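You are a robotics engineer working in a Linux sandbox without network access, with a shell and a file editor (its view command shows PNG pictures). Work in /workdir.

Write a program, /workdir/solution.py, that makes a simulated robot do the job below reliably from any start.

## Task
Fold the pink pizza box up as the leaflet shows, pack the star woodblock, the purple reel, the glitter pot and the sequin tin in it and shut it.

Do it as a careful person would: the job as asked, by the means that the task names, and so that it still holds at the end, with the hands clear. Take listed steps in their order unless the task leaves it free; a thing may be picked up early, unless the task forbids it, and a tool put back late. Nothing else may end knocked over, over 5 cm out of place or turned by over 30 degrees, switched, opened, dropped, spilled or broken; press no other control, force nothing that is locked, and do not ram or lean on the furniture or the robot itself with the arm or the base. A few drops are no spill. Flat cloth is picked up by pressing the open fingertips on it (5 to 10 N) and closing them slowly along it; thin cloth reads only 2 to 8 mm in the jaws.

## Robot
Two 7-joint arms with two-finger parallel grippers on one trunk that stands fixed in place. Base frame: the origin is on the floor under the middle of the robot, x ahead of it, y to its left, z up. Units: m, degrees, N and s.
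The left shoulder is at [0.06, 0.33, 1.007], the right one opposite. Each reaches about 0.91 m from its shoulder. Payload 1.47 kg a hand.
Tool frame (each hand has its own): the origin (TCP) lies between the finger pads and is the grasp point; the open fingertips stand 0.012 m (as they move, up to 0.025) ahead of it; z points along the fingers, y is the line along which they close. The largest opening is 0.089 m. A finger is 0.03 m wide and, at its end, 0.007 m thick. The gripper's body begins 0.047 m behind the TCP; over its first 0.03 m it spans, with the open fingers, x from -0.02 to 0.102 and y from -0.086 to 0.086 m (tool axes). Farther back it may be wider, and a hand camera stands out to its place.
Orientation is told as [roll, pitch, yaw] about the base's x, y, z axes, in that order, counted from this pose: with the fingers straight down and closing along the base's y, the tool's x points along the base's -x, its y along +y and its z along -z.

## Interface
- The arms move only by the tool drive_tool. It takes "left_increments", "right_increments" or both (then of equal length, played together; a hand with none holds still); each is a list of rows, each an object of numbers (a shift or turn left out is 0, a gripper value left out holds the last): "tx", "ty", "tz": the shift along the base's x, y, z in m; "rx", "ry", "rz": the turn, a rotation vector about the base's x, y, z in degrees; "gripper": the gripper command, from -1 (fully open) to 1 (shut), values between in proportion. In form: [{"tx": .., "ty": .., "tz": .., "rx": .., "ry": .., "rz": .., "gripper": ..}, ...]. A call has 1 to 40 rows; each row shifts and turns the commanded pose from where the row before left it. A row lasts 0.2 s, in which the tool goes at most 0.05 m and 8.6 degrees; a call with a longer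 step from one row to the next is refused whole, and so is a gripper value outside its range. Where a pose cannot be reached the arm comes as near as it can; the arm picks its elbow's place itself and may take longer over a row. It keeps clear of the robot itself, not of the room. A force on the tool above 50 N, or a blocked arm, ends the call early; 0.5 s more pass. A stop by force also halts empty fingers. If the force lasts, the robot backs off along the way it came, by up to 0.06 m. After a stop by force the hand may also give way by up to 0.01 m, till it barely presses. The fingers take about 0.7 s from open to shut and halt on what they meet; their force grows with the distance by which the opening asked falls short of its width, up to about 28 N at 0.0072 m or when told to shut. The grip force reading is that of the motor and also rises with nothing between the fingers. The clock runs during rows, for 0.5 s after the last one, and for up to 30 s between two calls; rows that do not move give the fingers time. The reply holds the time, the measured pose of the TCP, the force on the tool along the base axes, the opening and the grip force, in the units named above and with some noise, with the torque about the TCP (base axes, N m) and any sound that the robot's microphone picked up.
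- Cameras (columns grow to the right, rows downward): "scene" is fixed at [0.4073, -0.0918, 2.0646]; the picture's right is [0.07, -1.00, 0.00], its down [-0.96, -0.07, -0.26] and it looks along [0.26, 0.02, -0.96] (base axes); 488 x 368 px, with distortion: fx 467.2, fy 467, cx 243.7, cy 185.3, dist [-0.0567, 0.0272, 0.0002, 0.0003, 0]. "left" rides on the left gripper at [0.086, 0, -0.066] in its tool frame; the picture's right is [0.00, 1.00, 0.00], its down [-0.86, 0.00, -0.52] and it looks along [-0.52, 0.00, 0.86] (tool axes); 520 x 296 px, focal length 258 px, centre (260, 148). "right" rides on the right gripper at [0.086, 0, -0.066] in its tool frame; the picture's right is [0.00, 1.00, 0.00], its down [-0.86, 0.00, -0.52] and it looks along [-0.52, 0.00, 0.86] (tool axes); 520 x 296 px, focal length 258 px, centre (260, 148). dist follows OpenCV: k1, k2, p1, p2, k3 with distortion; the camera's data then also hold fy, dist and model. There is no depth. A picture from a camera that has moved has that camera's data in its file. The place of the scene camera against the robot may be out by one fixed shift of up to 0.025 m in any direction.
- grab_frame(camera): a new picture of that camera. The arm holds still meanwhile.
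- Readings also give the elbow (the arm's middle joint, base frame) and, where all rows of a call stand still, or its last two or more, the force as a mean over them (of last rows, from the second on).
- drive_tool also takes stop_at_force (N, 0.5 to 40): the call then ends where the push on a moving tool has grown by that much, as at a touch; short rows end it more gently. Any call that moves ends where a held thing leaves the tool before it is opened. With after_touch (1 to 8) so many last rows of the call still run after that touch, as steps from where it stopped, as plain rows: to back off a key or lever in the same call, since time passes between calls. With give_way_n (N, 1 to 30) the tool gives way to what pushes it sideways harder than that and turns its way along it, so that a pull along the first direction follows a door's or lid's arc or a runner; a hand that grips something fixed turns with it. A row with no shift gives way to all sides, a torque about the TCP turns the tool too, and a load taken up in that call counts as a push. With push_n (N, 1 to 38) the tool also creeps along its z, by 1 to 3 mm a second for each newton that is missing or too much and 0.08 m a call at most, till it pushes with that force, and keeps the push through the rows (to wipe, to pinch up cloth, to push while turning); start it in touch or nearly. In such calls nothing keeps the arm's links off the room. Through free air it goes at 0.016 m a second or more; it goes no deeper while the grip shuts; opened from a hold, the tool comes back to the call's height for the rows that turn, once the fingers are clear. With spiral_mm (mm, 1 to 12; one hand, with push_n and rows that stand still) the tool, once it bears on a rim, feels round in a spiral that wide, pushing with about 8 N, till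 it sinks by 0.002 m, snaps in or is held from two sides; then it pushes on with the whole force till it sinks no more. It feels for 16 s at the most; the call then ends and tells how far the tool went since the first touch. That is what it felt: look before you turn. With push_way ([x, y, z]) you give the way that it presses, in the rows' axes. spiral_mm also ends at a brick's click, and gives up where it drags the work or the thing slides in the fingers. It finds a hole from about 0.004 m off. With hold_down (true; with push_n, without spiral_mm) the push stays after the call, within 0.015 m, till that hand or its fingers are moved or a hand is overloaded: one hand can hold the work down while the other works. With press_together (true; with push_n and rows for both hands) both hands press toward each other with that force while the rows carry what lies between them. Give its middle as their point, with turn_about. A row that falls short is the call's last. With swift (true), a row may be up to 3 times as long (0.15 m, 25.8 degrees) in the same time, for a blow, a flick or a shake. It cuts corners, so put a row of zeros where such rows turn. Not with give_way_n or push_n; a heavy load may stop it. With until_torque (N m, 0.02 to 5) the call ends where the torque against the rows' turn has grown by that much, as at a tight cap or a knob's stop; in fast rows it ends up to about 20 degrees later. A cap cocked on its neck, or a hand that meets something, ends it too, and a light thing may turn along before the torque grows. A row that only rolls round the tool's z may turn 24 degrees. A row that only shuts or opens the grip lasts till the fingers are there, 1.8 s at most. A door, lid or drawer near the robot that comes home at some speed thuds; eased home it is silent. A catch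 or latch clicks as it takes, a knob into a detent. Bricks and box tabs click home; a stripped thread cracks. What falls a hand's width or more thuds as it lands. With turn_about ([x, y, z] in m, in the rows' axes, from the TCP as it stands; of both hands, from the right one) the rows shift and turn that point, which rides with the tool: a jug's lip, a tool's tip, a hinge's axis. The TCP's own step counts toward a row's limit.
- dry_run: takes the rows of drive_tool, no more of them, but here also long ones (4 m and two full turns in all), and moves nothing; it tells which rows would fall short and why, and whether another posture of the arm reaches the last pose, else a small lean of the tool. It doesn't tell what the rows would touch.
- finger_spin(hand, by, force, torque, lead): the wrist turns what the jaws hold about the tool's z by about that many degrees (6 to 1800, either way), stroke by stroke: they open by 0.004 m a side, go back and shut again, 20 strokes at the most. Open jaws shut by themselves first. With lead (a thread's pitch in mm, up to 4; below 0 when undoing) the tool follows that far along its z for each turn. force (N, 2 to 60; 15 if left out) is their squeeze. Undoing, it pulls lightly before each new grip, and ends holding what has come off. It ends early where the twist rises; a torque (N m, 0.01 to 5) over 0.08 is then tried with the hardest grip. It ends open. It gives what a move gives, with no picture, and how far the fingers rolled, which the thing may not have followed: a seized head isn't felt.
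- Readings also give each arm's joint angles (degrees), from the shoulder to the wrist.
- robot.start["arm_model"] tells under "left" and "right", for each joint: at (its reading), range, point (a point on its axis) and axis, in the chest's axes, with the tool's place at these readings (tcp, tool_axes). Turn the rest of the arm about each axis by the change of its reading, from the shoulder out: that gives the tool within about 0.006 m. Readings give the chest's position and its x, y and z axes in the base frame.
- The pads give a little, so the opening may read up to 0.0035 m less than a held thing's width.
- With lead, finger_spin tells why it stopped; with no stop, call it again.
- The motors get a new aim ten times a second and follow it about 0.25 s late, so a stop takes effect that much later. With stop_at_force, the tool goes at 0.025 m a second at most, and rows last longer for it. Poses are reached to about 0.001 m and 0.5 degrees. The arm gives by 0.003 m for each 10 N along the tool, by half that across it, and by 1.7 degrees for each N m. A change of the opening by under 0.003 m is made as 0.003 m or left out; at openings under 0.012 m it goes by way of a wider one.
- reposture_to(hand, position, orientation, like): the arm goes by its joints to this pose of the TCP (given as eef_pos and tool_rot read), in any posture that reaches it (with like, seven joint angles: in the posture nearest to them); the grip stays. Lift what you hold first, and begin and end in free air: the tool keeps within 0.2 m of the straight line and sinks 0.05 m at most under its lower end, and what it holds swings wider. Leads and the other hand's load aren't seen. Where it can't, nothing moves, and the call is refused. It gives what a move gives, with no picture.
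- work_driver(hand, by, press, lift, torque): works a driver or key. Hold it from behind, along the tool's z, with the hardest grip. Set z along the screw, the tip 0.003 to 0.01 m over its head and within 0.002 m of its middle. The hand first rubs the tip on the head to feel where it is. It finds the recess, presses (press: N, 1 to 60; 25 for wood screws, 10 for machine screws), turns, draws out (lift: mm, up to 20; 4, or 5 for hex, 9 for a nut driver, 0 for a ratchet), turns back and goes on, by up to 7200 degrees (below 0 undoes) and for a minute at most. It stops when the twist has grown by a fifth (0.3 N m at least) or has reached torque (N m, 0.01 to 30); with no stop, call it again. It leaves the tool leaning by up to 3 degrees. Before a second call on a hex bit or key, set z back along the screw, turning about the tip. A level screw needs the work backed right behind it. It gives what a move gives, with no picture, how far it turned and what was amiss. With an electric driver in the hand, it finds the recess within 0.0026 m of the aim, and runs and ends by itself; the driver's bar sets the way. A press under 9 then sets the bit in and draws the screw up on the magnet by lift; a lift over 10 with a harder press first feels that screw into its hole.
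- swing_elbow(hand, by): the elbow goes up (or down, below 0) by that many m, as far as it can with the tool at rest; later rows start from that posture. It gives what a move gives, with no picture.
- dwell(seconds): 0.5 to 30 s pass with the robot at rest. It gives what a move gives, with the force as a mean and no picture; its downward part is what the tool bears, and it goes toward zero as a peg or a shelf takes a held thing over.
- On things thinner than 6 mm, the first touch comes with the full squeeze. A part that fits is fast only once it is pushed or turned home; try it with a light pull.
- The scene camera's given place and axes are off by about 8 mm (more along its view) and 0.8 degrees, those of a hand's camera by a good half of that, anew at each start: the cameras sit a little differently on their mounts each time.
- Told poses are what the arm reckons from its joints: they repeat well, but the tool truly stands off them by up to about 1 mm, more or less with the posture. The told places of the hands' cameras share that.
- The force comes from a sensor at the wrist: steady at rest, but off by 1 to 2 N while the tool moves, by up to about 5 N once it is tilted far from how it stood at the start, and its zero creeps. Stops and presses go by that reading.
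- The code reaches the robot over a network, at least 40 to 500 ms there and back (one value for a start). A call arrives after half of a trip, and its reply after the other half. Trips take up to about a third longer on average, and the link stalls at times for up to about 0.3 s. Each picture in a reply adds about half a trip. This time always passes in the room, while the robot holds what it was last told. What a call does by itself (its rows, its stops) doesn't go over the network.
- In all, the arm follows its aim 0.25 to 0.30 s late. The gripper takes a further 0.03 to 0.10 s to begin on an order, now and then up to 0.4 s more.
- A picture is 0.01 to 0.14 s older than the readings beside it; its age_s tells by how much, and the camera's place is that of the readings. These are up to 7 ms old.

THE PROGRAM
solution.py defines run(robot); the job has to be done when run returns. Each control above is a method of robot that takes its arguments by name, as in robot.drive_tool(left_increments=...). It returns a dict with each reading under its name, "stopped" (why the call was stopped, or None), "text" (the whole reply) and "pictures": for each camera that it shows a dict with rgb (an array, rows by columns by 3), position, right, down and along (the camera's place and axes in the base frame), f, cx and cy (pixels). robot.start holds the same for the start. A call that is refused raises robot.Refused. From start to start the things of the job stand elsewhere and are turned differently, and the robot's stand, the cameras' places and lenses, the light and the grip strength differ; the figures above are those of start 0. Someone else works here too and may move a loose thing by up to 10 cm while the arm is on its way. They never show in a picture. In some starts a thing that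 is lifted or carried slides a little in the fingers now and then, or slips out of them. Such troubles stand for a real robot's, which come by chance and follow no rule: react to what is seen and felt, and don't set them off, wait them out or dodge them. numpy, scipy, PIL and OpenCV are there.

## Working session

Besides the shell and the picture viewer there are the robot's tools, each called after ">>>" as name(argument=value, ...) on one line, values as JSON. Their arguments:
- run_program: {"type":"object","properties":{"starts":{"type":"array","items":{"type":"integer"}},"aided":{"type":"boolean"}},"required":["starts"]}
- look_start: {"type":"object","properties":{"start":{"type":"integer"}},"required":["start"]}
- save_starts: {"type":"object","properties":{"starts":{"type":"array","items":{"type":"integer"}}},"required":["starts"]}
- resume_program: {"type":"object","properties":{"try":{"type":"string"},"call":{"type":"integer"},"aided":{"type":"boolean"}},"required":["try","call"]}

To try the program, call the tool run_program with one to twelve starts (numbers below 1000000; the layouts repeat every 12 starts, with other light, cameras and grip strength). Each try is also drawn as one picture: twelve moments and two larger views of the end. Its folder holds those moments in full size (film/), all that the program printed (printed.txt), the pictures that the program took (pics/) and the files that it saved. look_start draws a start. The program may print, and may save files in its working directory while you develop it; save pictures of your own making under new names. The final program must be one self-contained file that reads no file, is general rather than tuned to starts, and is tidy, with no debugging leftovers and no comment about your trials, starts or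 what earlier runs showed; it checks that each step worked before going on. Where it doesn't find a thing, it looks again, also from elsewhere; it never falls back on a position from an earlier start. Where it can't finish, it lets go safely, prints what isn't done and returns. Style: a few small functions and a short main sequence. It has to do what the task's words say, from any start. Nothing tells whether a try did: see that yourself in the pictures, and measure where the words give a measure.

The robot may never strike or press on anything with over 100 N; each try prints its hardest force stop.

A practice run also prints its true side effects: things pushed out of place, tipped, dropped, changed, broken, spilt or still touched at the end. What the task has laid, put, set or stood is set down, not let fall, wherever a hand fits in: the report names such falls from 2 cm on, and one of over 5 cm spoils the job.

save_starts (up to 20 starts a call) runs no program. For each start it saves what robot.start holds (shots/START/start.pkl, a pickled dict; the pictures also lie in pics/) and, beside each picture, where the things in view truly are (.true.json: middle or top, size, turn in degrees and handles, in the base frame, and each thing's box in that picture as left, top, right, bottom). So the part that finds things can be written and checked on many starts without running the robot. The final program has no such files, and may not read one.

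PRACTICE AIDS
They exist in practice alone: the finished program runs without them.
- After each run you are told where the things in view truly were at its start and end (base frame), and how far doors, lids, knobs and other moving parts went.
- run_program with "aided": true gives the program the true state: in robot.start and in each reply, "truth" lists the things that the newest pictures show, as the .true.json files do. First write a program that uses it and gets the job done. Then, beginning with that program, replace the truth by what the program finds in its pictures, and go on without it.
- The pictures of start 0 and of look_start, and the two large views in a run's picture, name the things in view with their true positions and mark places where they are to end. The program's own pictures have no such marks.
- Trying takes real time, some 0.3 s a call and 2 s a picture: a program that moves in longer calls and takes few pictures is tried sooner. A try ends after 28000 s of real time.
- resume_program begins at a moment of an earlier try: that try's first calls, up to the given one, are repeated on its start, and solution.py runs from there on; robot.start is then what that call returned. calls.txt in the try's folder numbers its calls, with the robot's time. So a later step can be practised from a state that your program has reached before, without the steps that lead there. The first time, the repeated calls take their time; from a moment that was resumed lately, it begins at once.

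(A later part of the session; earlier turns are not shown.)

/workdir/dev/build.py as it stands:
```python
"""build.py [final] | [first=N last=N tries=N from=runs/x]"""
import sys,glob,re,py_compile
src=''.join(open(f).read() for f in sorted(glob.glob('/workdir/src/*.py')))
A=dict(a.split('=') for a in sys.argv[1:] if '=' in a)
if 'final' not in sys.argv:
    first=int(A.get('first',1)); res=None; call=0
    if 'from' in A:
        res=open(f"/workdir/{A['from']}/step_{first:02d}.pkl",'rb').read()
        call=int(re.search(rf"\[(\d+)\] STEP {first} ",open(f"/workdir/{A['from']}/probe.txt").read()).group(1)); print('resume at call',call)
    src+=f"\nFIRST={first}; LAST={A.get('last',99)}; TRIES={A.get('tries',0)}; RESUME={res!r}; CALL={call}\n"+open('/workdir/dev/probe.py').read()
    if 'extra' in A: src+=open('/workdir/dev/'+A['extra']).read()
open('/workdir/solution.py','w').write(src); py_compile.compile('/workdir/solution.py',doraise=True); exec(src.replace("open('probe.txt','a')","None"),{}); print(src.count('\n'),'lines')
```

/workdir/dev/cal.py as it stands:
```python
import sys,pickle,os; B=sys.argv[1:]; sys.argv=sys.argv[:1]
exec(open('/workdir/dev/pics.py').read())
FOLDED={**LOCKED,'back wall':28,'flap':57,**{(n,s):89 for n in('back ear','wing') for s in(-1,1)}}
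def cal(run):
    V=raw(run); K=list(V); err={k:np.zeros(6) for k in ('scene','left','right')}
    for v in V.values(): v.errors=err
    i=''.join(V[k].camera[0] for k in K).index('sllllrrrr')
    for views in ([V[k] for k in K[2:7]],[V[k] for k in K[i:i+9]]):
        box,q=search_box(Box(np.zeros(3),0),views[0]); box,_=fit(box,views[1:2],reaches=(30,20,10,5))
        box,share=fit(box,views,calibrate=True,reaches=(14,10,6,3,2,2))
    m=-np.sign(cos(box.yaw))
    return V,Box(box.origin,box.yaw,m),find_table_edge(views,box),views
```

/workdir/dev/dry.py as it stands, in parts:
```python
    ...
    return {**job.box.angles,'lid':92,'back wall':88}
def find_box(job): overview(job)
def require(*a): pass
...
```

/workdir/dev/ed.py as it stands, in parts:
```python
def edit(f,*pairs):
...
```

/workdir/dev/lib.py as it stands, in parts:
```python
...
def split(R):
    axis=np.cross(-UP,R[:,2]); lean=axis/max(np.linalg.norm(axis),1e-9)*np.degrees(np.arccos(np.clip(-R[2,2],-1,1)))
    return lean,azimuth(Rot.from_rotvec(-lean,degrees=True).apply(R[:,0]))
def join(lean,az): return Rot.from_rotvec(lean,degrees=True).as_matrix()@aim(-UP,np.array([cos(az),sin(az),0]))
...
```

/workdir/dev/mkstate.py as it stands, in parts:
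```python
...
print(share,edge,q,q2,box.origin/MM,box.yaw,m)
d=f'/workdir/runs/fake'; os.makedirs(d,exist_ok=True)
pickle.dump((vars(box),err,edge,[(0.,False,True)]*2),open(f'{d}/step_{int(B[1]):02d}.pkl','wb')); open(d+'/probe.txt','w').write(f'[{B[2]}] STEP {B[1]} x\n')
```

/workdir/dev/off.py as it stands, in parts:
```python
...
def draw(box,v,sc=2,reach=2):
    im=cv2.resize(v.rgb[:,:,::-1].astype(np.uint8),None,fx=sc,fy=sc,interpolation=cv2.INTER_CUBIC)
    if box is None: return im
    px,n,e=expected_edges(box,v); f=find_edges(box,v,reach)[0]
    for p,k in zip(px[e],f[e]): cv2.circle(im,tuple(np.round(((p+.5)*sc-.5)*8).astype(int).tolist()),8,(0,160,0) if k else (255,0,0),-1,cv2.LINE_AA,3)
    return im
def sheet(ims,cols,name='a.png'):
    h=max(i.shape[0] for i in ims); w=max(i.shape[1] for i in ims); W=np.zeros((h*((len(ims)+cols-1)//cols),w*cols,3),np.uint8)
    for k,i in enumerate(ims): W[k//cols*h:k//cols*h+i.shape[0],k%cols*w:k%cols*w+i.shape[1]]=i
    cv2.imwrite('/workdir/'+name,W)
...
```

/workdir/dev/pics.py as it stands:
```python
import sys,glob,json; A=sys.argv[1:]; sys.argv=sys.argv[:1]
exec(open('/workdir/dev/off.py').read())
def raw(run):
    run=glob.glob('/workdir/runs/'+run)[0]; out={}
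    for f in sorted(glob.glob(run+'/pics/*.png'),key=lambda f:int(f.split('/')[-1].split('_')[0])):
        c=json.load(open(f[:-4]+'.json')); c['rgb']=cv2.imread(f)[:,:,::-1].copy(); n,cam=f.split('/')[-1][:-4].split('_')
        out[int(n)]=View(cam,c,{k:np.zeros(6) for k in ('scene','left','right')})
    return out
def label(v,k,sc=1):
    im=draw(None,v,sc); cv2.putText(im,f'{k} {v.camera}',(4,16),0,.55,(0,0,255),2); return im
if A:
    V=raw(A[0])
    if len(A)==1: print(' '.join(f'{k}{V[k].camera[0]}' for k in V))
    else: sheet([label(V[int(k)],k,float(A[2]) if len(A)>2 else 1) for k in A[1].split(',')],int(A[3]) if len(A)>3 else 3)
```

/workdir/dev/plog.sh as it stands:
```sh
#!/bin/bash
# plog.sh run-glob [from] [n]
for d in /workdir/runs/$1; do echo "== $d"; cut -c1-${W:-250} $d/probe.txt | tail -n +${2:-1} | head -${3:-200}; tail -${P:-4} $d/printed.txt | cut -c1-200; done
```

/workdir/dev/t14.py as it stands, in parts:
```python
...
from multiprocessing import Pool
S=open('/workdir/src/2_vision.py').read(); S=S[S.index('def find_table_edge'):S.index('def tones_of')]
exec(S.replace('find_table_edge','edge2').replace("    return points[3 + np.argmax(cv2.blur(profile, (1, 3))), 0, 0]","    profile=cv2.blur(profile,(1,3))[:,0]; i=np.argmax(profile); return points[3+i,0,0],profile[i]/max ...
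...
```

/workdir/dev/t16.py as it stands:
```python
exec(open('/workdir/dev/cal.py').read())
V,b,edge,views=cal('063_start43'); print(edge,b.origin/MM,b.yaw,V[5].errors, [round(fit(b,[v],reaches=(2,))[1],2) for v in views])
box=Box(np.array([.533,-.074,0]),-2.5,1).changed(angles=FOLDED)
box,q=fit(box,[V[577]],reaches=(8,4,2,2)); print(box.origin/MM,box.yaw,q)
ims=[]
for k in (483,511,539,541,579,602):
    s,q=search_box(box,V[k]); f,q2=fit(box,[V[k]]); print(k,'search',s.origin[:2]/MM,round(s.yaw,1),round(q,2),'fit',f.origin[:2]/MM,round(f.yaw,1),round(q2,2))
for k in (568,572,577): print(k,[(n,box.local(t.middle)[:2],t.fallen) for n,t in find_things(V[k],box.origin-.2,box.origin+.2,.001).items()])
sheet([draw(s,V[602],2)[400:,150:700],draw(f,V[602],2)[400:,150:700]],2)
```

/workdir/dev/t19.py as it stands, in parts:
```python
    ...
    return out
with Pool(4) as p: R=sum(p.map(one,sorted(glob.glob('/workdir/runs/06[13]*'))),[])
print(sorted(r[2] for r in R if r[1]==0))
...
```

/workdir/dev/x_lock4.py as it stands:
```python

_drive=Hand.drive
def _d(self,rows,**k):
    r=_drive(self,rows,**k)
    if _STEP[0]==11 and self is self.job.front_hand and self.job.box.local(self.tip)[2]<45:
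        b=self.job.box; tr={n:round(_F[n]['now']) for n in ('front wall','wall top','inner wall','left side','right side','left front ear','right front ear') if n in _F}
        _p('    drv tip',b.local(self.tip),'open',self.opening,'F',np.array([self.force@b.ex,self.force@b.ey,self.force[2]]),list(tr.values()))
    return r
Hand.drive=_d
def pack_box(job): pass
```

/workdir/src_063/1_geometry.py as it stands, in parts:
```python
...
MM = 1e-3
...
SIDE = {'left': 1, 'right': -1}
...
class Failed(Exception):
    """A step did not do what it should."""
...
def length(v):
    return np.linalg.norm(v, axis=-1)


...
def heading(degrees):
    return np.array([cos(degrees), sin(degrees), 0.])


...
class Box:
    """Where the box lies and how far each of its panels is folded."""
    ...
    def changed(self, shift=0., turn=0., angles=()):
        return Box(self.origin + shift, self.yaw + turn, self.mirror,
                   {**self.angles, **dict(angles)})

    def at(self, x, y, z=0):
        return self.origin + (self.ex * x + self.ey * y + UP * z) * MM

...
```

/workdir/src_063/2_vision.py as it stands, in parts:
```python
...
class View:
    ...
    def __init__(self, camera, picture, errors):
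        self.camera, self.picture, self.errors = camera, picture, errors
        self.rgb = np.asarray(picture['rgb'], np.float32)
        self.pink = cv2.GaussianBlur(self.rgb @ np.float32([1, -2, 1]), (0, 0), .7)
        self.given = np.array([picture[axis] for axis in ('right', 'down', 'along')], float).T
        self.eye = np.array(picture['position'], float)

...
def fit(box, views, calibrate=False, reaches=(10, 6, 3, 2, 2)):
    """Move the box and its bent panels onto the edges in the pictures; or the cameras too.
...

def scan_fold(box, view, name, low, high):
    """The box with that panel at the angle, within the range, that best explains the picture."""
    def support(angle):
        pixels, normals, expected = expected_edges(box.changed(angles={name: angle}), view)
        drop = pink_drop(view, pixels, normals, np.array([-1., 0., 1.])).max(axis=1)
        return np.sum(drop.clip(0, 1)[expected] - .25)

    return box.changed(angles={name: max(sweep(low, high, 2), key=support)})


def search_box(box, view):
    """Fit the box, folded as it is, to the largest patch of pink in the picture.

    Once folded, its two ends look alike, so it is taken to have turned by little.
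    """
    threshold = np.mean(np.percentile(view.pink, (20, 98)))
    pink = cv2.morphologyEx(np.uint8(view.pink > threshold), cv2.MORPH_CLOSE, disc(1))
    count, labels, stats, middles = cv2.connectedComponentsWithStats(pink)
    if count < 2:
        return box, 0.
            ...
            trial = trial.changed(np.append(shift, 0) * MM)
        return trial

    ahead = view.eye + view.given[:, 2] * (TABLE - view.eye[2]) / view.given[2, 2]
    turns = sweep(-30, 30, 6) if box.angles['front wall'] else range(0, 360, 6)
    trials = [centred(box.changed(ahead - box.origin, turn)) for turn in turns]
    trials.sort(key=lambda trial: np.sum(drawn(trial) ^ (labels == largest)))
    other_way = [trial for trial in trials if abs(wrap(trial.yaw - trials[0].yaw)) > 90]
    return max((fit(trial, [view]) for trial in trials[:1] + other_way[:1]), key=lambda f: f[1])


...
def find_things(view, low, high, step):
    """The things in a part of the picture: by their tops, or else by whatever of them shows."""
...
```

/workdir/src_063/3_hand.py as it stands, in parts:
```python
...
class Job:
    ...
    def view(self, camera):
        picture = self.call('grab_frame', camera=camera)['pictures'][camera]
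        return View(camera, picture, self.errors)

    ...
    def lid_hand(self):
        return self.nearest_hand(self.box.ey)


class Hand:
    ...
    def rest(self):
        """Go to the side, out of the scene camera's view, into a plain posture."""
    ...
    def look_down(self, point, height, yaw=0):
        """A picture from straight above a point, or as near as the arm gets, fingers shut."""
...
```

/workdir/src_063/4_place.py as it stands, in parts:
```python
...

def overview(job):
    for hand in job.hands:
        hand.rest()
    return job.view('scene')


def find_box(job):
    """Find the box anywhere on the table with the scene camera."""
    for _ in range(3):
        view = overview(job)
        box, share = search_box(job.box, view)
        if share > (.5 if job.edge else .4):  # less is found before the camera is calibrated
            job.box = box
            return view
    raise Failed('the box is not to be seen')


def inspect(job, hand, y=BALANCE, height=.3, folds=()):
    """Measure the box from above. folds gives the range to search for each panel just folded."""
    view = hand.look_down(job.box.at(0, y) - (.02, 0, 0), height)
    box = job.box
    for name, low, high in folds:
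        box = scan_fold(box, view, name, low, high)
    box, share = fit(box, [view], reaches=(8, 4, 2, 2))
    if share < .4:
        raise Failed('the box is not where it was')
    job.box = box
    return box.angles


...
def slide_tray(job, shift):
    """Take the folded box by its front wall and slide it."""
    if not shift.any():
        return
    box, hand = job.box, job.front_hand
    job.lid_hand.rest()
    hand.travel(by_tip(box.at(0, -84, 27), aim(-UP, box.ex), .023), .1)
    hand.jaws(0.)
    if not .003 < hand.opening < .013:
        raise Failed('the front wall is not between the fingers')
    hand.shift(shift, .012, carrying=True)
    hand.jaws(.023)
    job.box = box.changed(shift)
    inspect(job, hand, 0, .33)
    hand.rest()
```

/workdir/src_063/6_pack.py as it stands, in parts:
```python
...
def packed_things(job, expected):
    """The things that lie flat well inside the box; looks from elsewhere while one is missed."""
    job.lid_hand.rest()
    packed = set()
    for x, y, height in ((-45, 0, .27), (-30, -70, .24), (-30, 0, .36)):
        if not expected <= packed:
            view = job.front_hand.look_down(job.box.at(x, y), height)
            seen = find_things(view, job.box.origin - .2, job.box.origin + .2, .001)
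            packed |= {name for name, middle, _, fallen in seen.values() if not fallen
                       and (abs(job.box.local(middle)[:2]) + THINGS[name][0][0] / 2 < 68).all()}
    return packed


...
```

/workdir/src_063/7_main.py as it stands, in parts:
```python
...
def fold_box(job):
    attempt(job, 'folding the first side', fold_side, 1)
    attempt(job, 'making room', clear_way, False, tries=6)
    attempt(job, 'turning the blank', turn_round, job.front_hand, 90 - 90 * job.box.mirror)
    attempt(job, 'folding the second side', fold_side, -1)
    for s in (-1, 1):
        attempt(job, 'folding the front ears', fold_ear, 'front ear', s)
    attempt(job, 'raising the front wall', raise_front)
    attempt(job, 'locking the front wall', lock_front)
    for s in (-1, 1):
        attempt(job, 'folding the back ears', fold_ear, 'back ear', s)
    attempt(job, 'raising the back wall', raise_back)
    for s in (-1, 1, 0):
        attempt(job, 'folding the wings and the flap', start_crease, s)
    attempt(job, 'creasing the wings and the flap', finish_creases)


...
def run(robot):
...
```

```bash
cd /workdir; cat > dev/e1.py <<'E'
exec(open('/workdir/dev/ed.py').read())
edit('2_vision.py',
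 ("        self.pink = cv2.GaussianBlur(self.rgb @ np.float32([1, -2, 1]), (0, 0), .7)\n",
  """        glare = camera != 'scene' and (self.rgb[..., :2] > (253, 215)).all(axis=2).mean() > .15
        mix = (0, -2, 2) if glare else (1, -2, 1)  # in glare the red is clipped and tells nothing
        self.pink = cv2.GaussianBlur(self.rgb @ np.float32(mix), (0, 0), .7)
"""),
 ("def scan_fold", '''def best_fit(trials, view, **options):
    return max((fit(trial, [view], **options) for trial in trials), key=lambda found: found[1])


def scan_fold'''),
 ('"""Fit the box, folded as it is, to the largest patch of pink in the picture.', '"""Fit the box, folded as it is, where it was or else to the largest patch of pink.'),
 ("    return max((fit(trial, [view]) for trial in trials[:1] + other_way[:1]), key=lambda f: f[1])\n", "    return best_fit([box] + trials[:1] + other_way[:1], view)\n"))
edit('4_place.py',
 (("def overview", "def inspect"), '''def find_box(job):
    """Find the box with the scene camera, or else with a hand's; gives the scene camera's view."""
    for hand in job.hands:
        hand.rest()
    scene = job.view('scene')
    enough = .5 if job.edge else .4  # fewer edges are found before the cameras are calibrated
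    box, share = search_box(job.box, scene)
    for hand in job.hands:
        if share < enough:
            box, share = search_box(job.box, hand.look_down(np.array([.58, 0, 0]), .45))
            hand.rest()
    if share < enough:
        raise Failed('the box is not to be seen')
    job.box = box
    return scene


'''),
 ("""    box, share = fit(box, [view], reaches=(8, 4, 2, 2))
    if share < .4:
""", """    trials = [box] + [box.changed(heading(box.yaw + a) * .015) for a in range(0, 360, 90)]
    box, share = fit(box, [view], reaches=(8, 4, 2, 2))
    if share < .6:
        box, share = best_fit(trials, view, reaches=(8, 4, 2, 2))
    if share < .4:
"""),
 ("        find_box(job)\n    raise Failed('the box does not slide", "        job.box = job.box.changed(shift)\n        find_box(job)\n    raise Failed('the box does not slide"))
edit('6_pack.py',
 (("    job.lid_hand.rest()\n    packed = set()", "            seen = find_things(view, job.box.origin"), '''    front, back, packed = job.front_hand, job.lid_hand, set()
    for hand, other, x, y, height in ((front, back, -45, 0, .27), (front, back, -30, -70, .24),
                                      (back, front, -30, 0, .33), (front, back, -30, 0, .36)):
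        if not expected <= packed:
            other.rest()
            view = hand.look_down(job.box.at(x, y), height)
'''))
E
python3 dev/e1.py; sed -i 's/^def find_box(job): overview(job)/def find_box(job): [h.rest() for h in job.hands]/' dev/dry.py; python3 dev/t16.py; python3 dev/t12.py | tail -4; awk 'length>100' src/*.py; python3 dev/pics.py 063_start47; python3 dev/pics.py 063_start41;  python3 dev/pics.py 063_start36
```

```text
0.4789105883165687 [560.7  66.  740. ] 176.07350622884422 {'scene': array([-0. ,  0.2, -0.3,  6.3,  2.6,  7.1]), 'left': array([ 0.1, -0.1, -0. , -6.1, -2.3, -2.2]), 'right': array([ 0. , -0.1,  0.4, -0.1,  0.7,  0.9])} [np.float64(0.91), np.float64(0.78), np.float64(0.55), np.float64(0.05), np.float64(0.84), np.float64(0.93), np.float64(0.98), np.float64(0.88), np.float64(0.8)]
[532.3 -72.7 740. ] -2.4857831869534834 0.7317784256559767
483 search [533.3 -74.8] -3.2 0.68 fit [533.2 -74.9] -3.2 0.68
511 search [534.  -74.6] -3.0 0.69 fit [534.  -74.6] -3.0 0.69
539 search [534.7 -74.5] -2.9 0.7 fit [534.7 -74.5] -2.9 0.7
541 search [534.7 -74.2] -2.9 0.69 fit [534.7 -74.2] -2.9 0.69
579 search [535.1 -74.5] -2.8 0.71 fit [535.1 -74.5] -2.8 0.71
602 search [534.7 -74.6] -3.0 0.69 fit [534.7 -74.6] -3.0 0.69
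568 [('star woodblock', array([ 33.8, -44.5]), np.False_), ('purple reel', array([29. , 29.4]), np.False_), ('glitter pot', array([-32.8, -21.3]), np.False_)]
572 [('purple reel', array([29.4, 29.2]), np.False_), ('star woodblock', array([ 31.8, -41.3]), np.False_), ('glitter pot', array([-33., -20.]), np.False_)]
577 [('star woodblock', array([ 32.8, -40.9]), np.False_), ('glitter pot', array([-32.7, -20.9]), np.False_), ('purple reel', array([30.2, 29.1]), np.False_)]
137 L5 q0.88 e6 y-0 | cal q0.89 e6 | edge 0.469
139 L7 q0.35 e43 y-7 | cal q0.66 e16 | edge 0.486
142 L10 q0.58 e28 y1 | cal q0.83 e9 | edge 0.479
[35. 68. 72. 76. 77. 80. 81. 82. 84. 86. 87. 88. 89. 90. 90.]
0r 4s 5s 8r 13r 19r 25r 29s 41s 42s 47l 52l 57l 62l 68r 73r 78r 84r 88s 93l 96l 102s 103s 108l 111l 123s 127r 131r 142s 152r 170r 178s 181l 191s 200l 218l 234s 244s 254r 268r 281r 293r 312s 321r 341r 357s 367s 377l 387l 396l 407l 419l 433l 447l 454r 484s 488l 490s 493r 498l 501l 515r 518s 522r 527l 530l 543r 546s 549r 555r 559r 572r 575s 579r 584r 587r 600r 604r 614r 619r 651r
0r 4s 5s 10r 16r 21r 26r 30s 36l 39l 52s 57l 60l 74s 80l 83l 96s 107s 108s 112l 117l 122l 127l 132r 137r 142r 146r 150s 159r 175r 183s 187l 197s 206l 224l 240s 249s 258r 271r 284r 295r 314s 322r 341r 357s 367s 376l 386l 395l 406l 419l 433l 446l 452r 482s 487l 489s 493r 498l 501l 514r 517s 520r 525l 529l 543r 546s 549r 554l 557l 571r 574s 578r 583r 587r 600r 603r 612r 617r 649r
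0r 4s 5s 10r 16r 21r 26r 30s 35l 38l 51s 56l 61l 74s 87s 98s 99s 103l 108l 113l 118l 125r 130r 135r 140r 144s 148r 153r 164s 168l 173l 184s 193l 212l 220s 225r 235s 245r 262r 278s 288s 298l 311l 325l 336l 355l 371s 381s 390r 400r 409r 421r 434r 447r 460r 468l 498s 501r 503s 506l 512l 516l 529l 533s 536l 541l 544l 557l 560s 565l 570l 573l 587l 590s 594l 599r 603r 607r 617s 618s 622l 627r 630r 643l 646l 657l 661l 694l
```

```bash
cd /workdir; cat > dev/t20.py <<'E'
exec(open('/workdir/dev/cal.py').read())
V,b,edge,views=cal('063_start43')
W=raw('063_start47'); X=raw('063_start36')
sheet([draw(b,v,1) for v in views[1:4]]+[label(W[k],k) for k in (93,96,108)]+[label(X[k],k) for k in (590,599,603)],3)
E
python3 dev/t20.py
```

```text
(no output)
```

View /workdir/a.png

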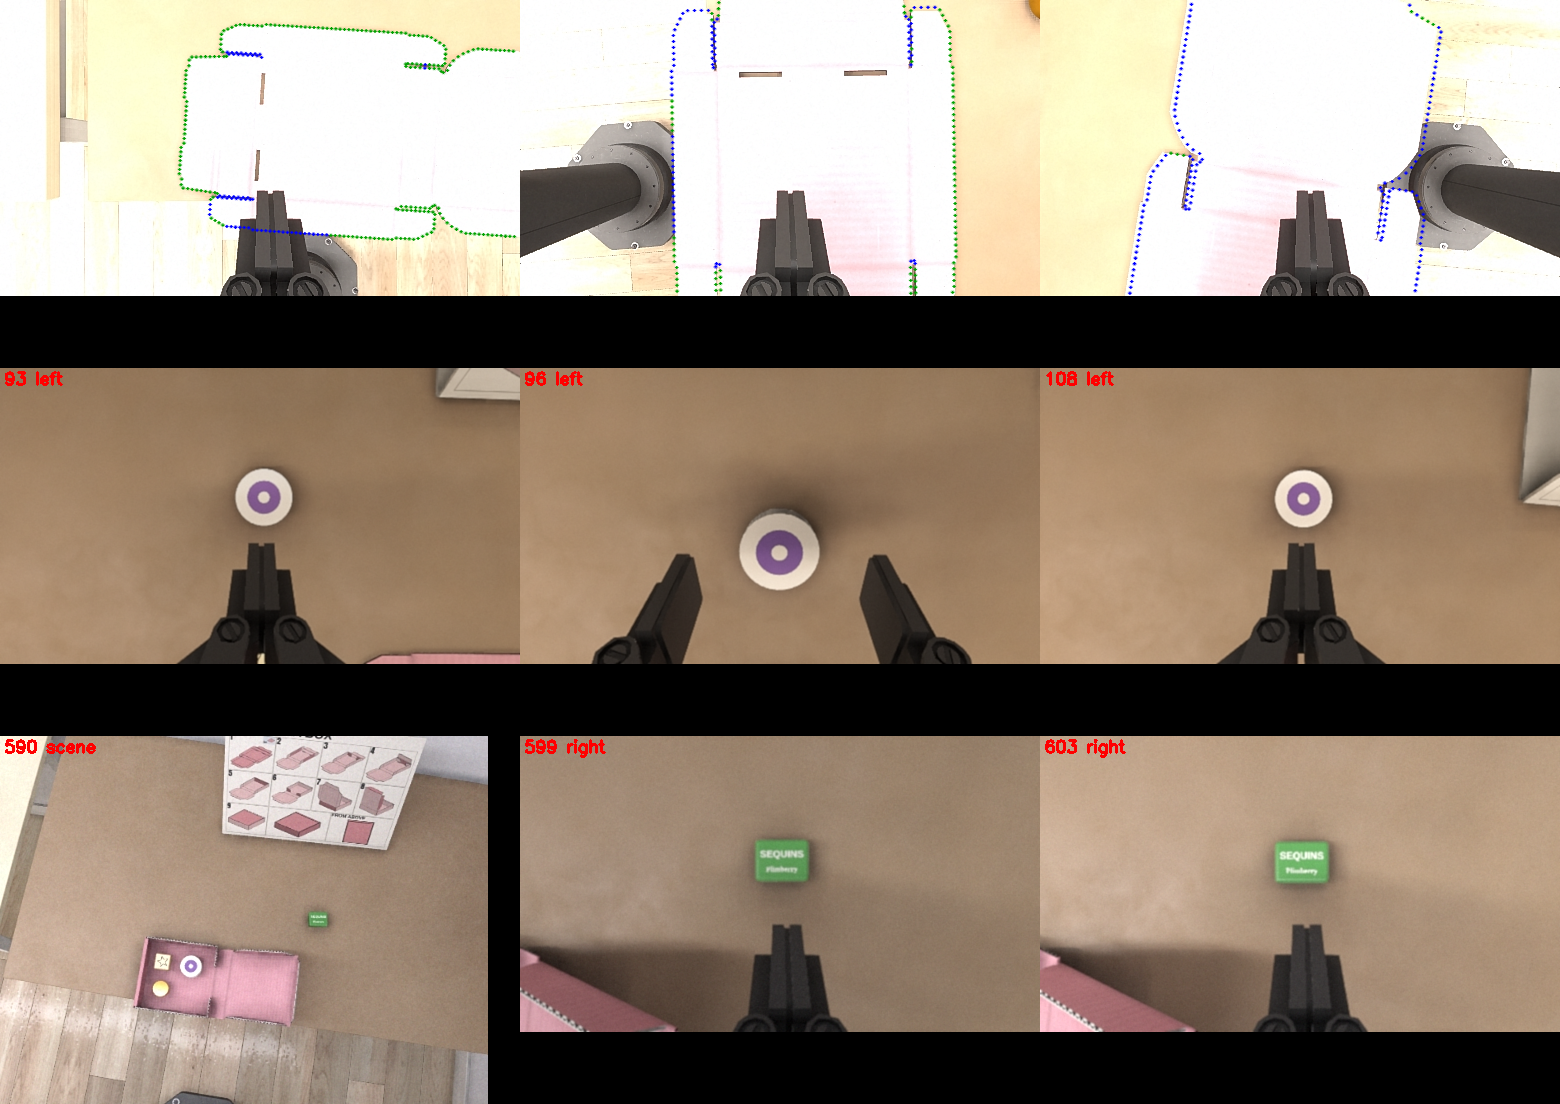

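```bash
cd /workdir; cat > dev/t21.py <<'E'
exec(open('/workdir/dev/cal.py').read())
from multiprocessing import Pool
def one(run):
    o=run[-8:]
    for R in ((14,10,6,3,2,2),(14,12,10,8,6,4,3,2)):
        V=raw(run.split('/')[-1]); K=list(V); err={k:np.zeros(6) for k in ('scene','left','right')}
        for v in V.values(): v.errors=err
        i=''.join(V[k].camera[0] for k in K).index('sllllrrrr')
        for views in ([V[k] for k in K[2:7]],[V[k] for k in K[i:i+9]]):
            box,q=search_box(Box(np.zeros(3),0),views[0]); box,_=fit(box,views[1:2],reaches=(30,20,10,5))
            box,share=fit(box,views,calibrate=True,reaches=R)
        o+=f' | {share:.2f} '+' '.join(f'{length(fit(box,[v],reaches=(8,4,2,2))[0].origin-box.origin)/MM:.1f}' for v in views[1:])
    return o
with Pool(4) as p: print('\n'.join(p.map(one,sorted(glob.glob('/workdir/runs/06[13]*')))))
E
OMP_NUM_THREADS=1 python3 dev/t21.py
```

```text
start113 | 0.88 0.6 0.7 0.5 0.5 0.8 1.7 0.5 0.3 | 0.88 0.5 0.7 0.5 0.5 0.8 1.7 0.5 0.3
start142 | 0.83 0.8 1.1 0.3 1.2 1.4 2.8 4.2 1.0 | 0.84 0.8 1.1 0.3 1.2 1.4 2.8 4.1 0.9
_start26 | 0.92 0.7 1.3 1.1 0.7 1.0 0.8 1.6 1.2 | 0.92 0.6 1.4 1.1 0.7 1.0 0.8 1.5 1.2
_start27 | 0.92 0.5 0.2 0.5 0.2 0.3 0.2 1.0 0.5 | 0.92 0.4 0.2 0.6 0.2 0.3 0.2 1.0 0.5
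_start36 | 0.88 0.2 1.4 0.9 0.2 0.1 2.9 3.0 0.2 | 0.87 0.3 1.3 0.8 0.2 0.1 3.0 3.0 0.1
_start37 | 0.92 0.6 1.4 0.8 0.1 0.1 1.4 0.9 0.1 | 0.92 0.6 1.4 0.8 0.1 0.1 1.4 0.9 0.1
_start41 | 0.82 0.2 0.4 1.0 0.4 0.9 3.4 3.7 0.3 | 0.82 0.2 0.5 1.0 0.3 0.9 3.4 3.8 0.3
_start43 | 0.77 0.1 3.1 3.9 0.2 0.4 0.6 0.6 0.5 | 0.77 0.1 3.0 4.0 0.2 0.4 0.5 0.6 0.5
_start44 | 0.88 0.5 1.2 1.3 0.9 1.0 3.2 0.9 0.9 | 0.88 0.5 1.2 1.3 0.9 1.0 3.2 0.9 0.8
_start47 | 0.91 0.3 1.4 1.8 0.6 0.3 0.9 1.1 0.4 | 0.91 0.3 1.3 1.8 0.6 0.3 1.0 1.1 0.3
```

```bash
cd /workdir; cat > dev/mklock.py <<'E'
exec(open('/workdir/dev/cal.py').read())
run,pic=B[0],int(B[1]); V,b,edge,views=cal(run)
calls=[int(l.split()[0]) for l in open(glob.glob('/workdir/runs/'+run)[0]+'/calls.txt') if 'grab_frame' in l]
K=[k for k in V if k]; assert len(K)==len(calls); call=calls[K.index(pic)]
A={'front wall':52,'wall top':42,'inner wall':4,**{(n,s):89.5 for n in ('side','front ear') for s in (-1,1)},**{('back ear',s):-25 for s in (-1,1)}}
box=Box(np.zeros(3),90-90*b.mirror,b.mirror).changed(angles=A)
sc=max(k for k in K if k<pic and V[k].camera=='scene')
box,q=search_box(box.changed(angles={'front wall':0,'wall top':0,'inner wall':0,('front ear',1):-25,('front ear',-1):-25}),V[sc]); box=box.changed(angles=A)
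for n,lo,hi in (('front wall',0,90),('wall top',0,100)): box=scan_fold(box,V[pic],n,lo,hi)
box,q=fit(box,[V[pic]],reaches=(8,4,2,2)); print(call,q,box.origin/MM,box.yaw,{k:round(a) for k,a in box.angles.items() if a})
d='/workdir/runs/fake'; lid='left' if box.ey[1]>0 else 'right'
pickle.dump((vars(box),V[pic].errors,edge,[(0.,h==lid,False) for h in SIDE]),open(f'{d}/step_11.pkl','wb')); open(d+'/probe.txt','w').write(f'[{call}] STEP 11 x\n')
E
python3 dev/mklock.py 063_start41 295; python3 dev/build.py first=11 last=11 from=runs/fake extra=x_lock4.py; grep -n "draw_in" src/7_main.py
```

```text
257 0.7795031055900621 [524.3 -71.6 740. ] -3.1892436554894408 {'front wall': 50, 'wall top': 43, 'inner wall': 4, ('side', -1): 89, ('front ear', -1): 87, ('back ear', -1): -23, ('side', 1): 86, ('front ear', 1): 87, ('back ear', 1): -13}
resume at call 257
1639 lines
80:        attempt(job, 'drawing the box onto the table', draw_in)
```

>>> resume_program(try="063_start41", call=257, aided=true)

```text
start 41: the program ran to its end; ended at 587 s after 29 calls; force stops 0; side effects: none; picture: runs/064_start41/film.png
truly, at the start (base frame, m): pink pizza box middle [0.649, -0.044, 0.741], turned 169.0 degrees; star woodblock middle [0.541, 0.157, 0.752], turned 64.0 degrees; pink pizza box inside top [0.649, -0.045, 0.743], turned 169.0 degrees; purple reel middle [0.678, 0.229, 0.75], turned 84.0 degrees; glitter pot middle [0.571, 0.236, 0.752], turned 162.0 degrees; sequin tin middle [0.823, -0.414, 0.75], turned 61.0 degrees; pink pizza box right lid wing middle [0.518, -0.23, 0.741], turned to 0.0 degrees (shut 90.0, open 0.0); pink pizza box right back ear middle [0.53, -0.127, 0.741], turned to 0.0 degrees (shut 90.0, open 0.0); pink pizza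 box lid middle [0.608, -0.246, 0.741], turned to 0.0 degrees (shut 90.0, open 0.0); pink pizza box back wall middle [0.628, -0.147, 0.741], turned to -0.0 degrees (shut 90.0, open 0.0); pink pizza box lid flap middle [0.589, -0.34, 0.741], turned to 0.0 degrees (shut 90.0, open 0.0); pink pizza box right side middle [0.55, -0.024, 0.741], turned to 0.0 degrees (shut 90.0, open 0.0); pink pizza box right front ear middle [0.572, 0.081, 0.741], turned to 0.0 degrees (shut 90.0, open 0.0); pink pizza box left lid wing middle [0.697, -0.267, 0.741], turned to 0.0 degrees (shut 90.0, open 0.0); pink pizza box left back ear middle [0.726, -0.167, 0.741], turned to 0.0 degrees (shut 90.0, open 0.0); pink pizza box inner wall middle [0.679, 0.103, 0.741], turned to 0.0 degrees (shut 90.0, open 0.0)
truly, at the end (base frame, m): pink pizza box middle [0.518, -0.067, 0.741], turned -4.0 degrees; star woodblock middle [0.681, 0.272, 0.752], turned 84.0 degrees; pink pizza box inside top [0.518, -0.065, 0.743], turned -4.0 degrees; purple reel middle [0.762, 0.227, 0.75], turned 88.0 degrees; glitter pot middle [0.608, 0.317, 0.752], turned 171.0 degrees; sequin tin middle [0.823, -0.414, 0.75], turned 61.0 degrees; pink pizza box lid flap middle [0.537, 0.235, 0.742], turned to 0.0 degrees (shut 90.0, open 0.0); pink pizza box left front ear middle [0.454, -0.147, 0.761], turned to 89.5 degrees (shut 90.0, open 0.0); pink pizza box left lid wing middle [0.44, 0.147, 0.742], turned to 0.0 degrees (shut 90.0, open 0.0); pink pizza box wall top middle [0.513, -0.15, 0.78], turned to 81.8 degrees (shut 90.0, open 0.0); pink pizza box front wall middle [0.512, -0.154, 0.761], turned to 89.3 degrees (shut 90.0, open 0.0); pink pizza box inner wall middle [0.513, -0.147, 0.762], turned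 to 97.1 degrees (shut 90.0, open 0.0); pink pizza box lid middle [0.531, 0.139, 0.742], turned to -0.0 degrees (shut 90.0, open 0.0); pink pizza box right front ear middle [0.571, -0.154, 0.761], turned to 89.5 degrees (shut 90.0, open 0.0); pink pizza box left side middle [0.436, -0.062, 0.761], turned to 88.4 degrees (shut 90.0, open 0.0)
truly, parts that move: pink pizza box right lid wing turns from 90 (shut) to 0 (open) degrees: 0 at the start, 0 to 0.1 on the way, 0.1 at the end; pink pizza box right back ear turns from 90 (shut) to 0 (open) degrees: 0 at the start, -22 to 0.1 on the way, -9.4 at the end; pink pizza box lid turns from 90 (shut) to 0 (open) degrees: 0 at the start, -0.1 to 0 on the way, -0 at the end; pink pizza box back wall turns from 90 (shut) to 0 (open) degrees: -0 at the start, -0 to 0.1 on the way, 0 at the end; pink pizza box lid flap turns from 90 (shut) to 0 (open) degrees: 0 at the start, 0 to 0 on the way, 0 at the end; pink pizza box right side turns from 90 (shut) to 0 (open) degrees: 0 at the start, 0 to 143.6 on the way, 88.3 at the end; pink pizza box right front ear turns from 90 (shut) to 0 (open) degrees: 0 at the start, -22.1 to 164.5 on the way, 89.5 at the end; pink pizza box left lid wing turns from 90 (shut) to 0 (open) degrees: 0 at the start, 0 to 0 on the way, 0 at the end
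The box is folded, packed and shut.
```

```bash
cd /workdir; W=200 dev/plog.sh '064*'; python3 dev/build.py final
```

```text
== /workdir/runs/064_start41
[257] STEP 11 locking the front wall [] t=532
[259]     drv tip [  -1.  -139.    42.4] open 0.0456 F [-1.9 -0.2  1. ] [51, 48, 2, 87, 86, 85, 87]
[260]     drv tip [  -0.1 -139.2   41.6] open 0.0456 F [-1.8 -0.4  1. ] [51, 48, 2, 87, 86, 85, 87]
[261]     drv tip [  0.9 -77.7  19.4] open 0.0252 F [-1.3  1.3  5.7] [87, 91, 48, 90, 90, 89, 89]
[262]     drv tip [  0.7 -75.6   7.2] open 0.0281 F [ 1.4 -0.8  5.7] [89, 98, 52, 90, 90, 89, 90]
[263]     drv tip [  0.5 -76.5   6.2] open 0.0252 F [ 1.7 -1.9  5.5] [89, 98, 56, 90, 90, 90, 90]
[264]     drv tip [  0.3 -76.8   5.8] open 0.0244 F [ 1.3 -1.8  6.4] [89, 97, 58, 90, 90, 90, 90]
[265]     drv tip [  0.4 -77.7   5.7] open 0.0232 F [ 2.3 -0.2  4.4] [89, 93, 65, 89, 89, 89, 89]
[266]     drv tip [  0.3 -78.9   5.9] open 0.0212 F [4.9 1.6 2.8] [89, 86, 74, 89, 89, 89, 89]
[267]     drv tip [  0.  -81.    5.9] open 0.0172 F [5.2 2.7 2.7] [89, 76, 92, 88, 88, 89, 89]
[268]     drv tip [ -0.5 -84.3   6.4] open 0.0096 F [ 4.6 -2.2  3.8] [90, 72, 109, 88, 88, 90, 90]
[269]     drv tip [ -0.2 -84.    5.3] open 0.0096 F [-8.2 -4.3 30.5] [90, 78, 102, 88, 88, 90, 90]
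[270]     drv tip [ -0.5 -84.1   5.7] open 0.0304 F [0.1 0.5 0.7] [89, 79, 99, 88, 88, 90, 90]
[273]    >> heard: click, click
[273]     drv tip [  0.  -81.8  41.3] open 0.0 F [-0.   0.5  0.5] [89, 81, 98, 88, 88, 90, 90]
[274]     drv tip [  0.8 -80.8  40.8] open 0.0 F [-6.4  0.  15.4] [90, 82, 97, 88, 88, 90, 90]
[280]   inspect q0.63 [526.2 -70.5] -3.9 err [3.2 0.5 0.1] fw=86/89 top=82/82 in=97/97 Ls=89/88 Lfe=89/90 Lbe=-17/-13 Rs=89/88 Rfe=89/90 Rbe=-11/-9
The box is folded, packed and shut.
1563 lines
```

```bash
cd /workdir; cat > dev/e1.py <<'E'
exec(open('/workdir/dev/ed.py').read())
edit('7_main.py', ("'locking the front wall', lock_front)", "'locking the front wall', lock_front, tries=6)"))
E
python3 dev/e1.py; python3 dev/dry.py | cut -c1-80; python3 dev/build.py final; rm -rf src_065; cp -r src src_065; md5sum solution.py
```

```text
0.45 fold_side1:r408/l437 !the blank di turn_round0:l615/r284 fold_side-1:r437/l
0.48 fold_side1:r428/l465 !the blank di turn_round0:l639/r284 fold_side-1:r465/l
0.531 fold_side1:r465/l514 !the blank di turn_round0:l677/r284 fold_side-1:r514/
0.57 fold_side1:r495/l551 !the blank di turn_round0:l677/r284 fold_side-1:r551/l
1563 lines
441ce6b7da7ce3d167598419e3238112  solution.py
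```

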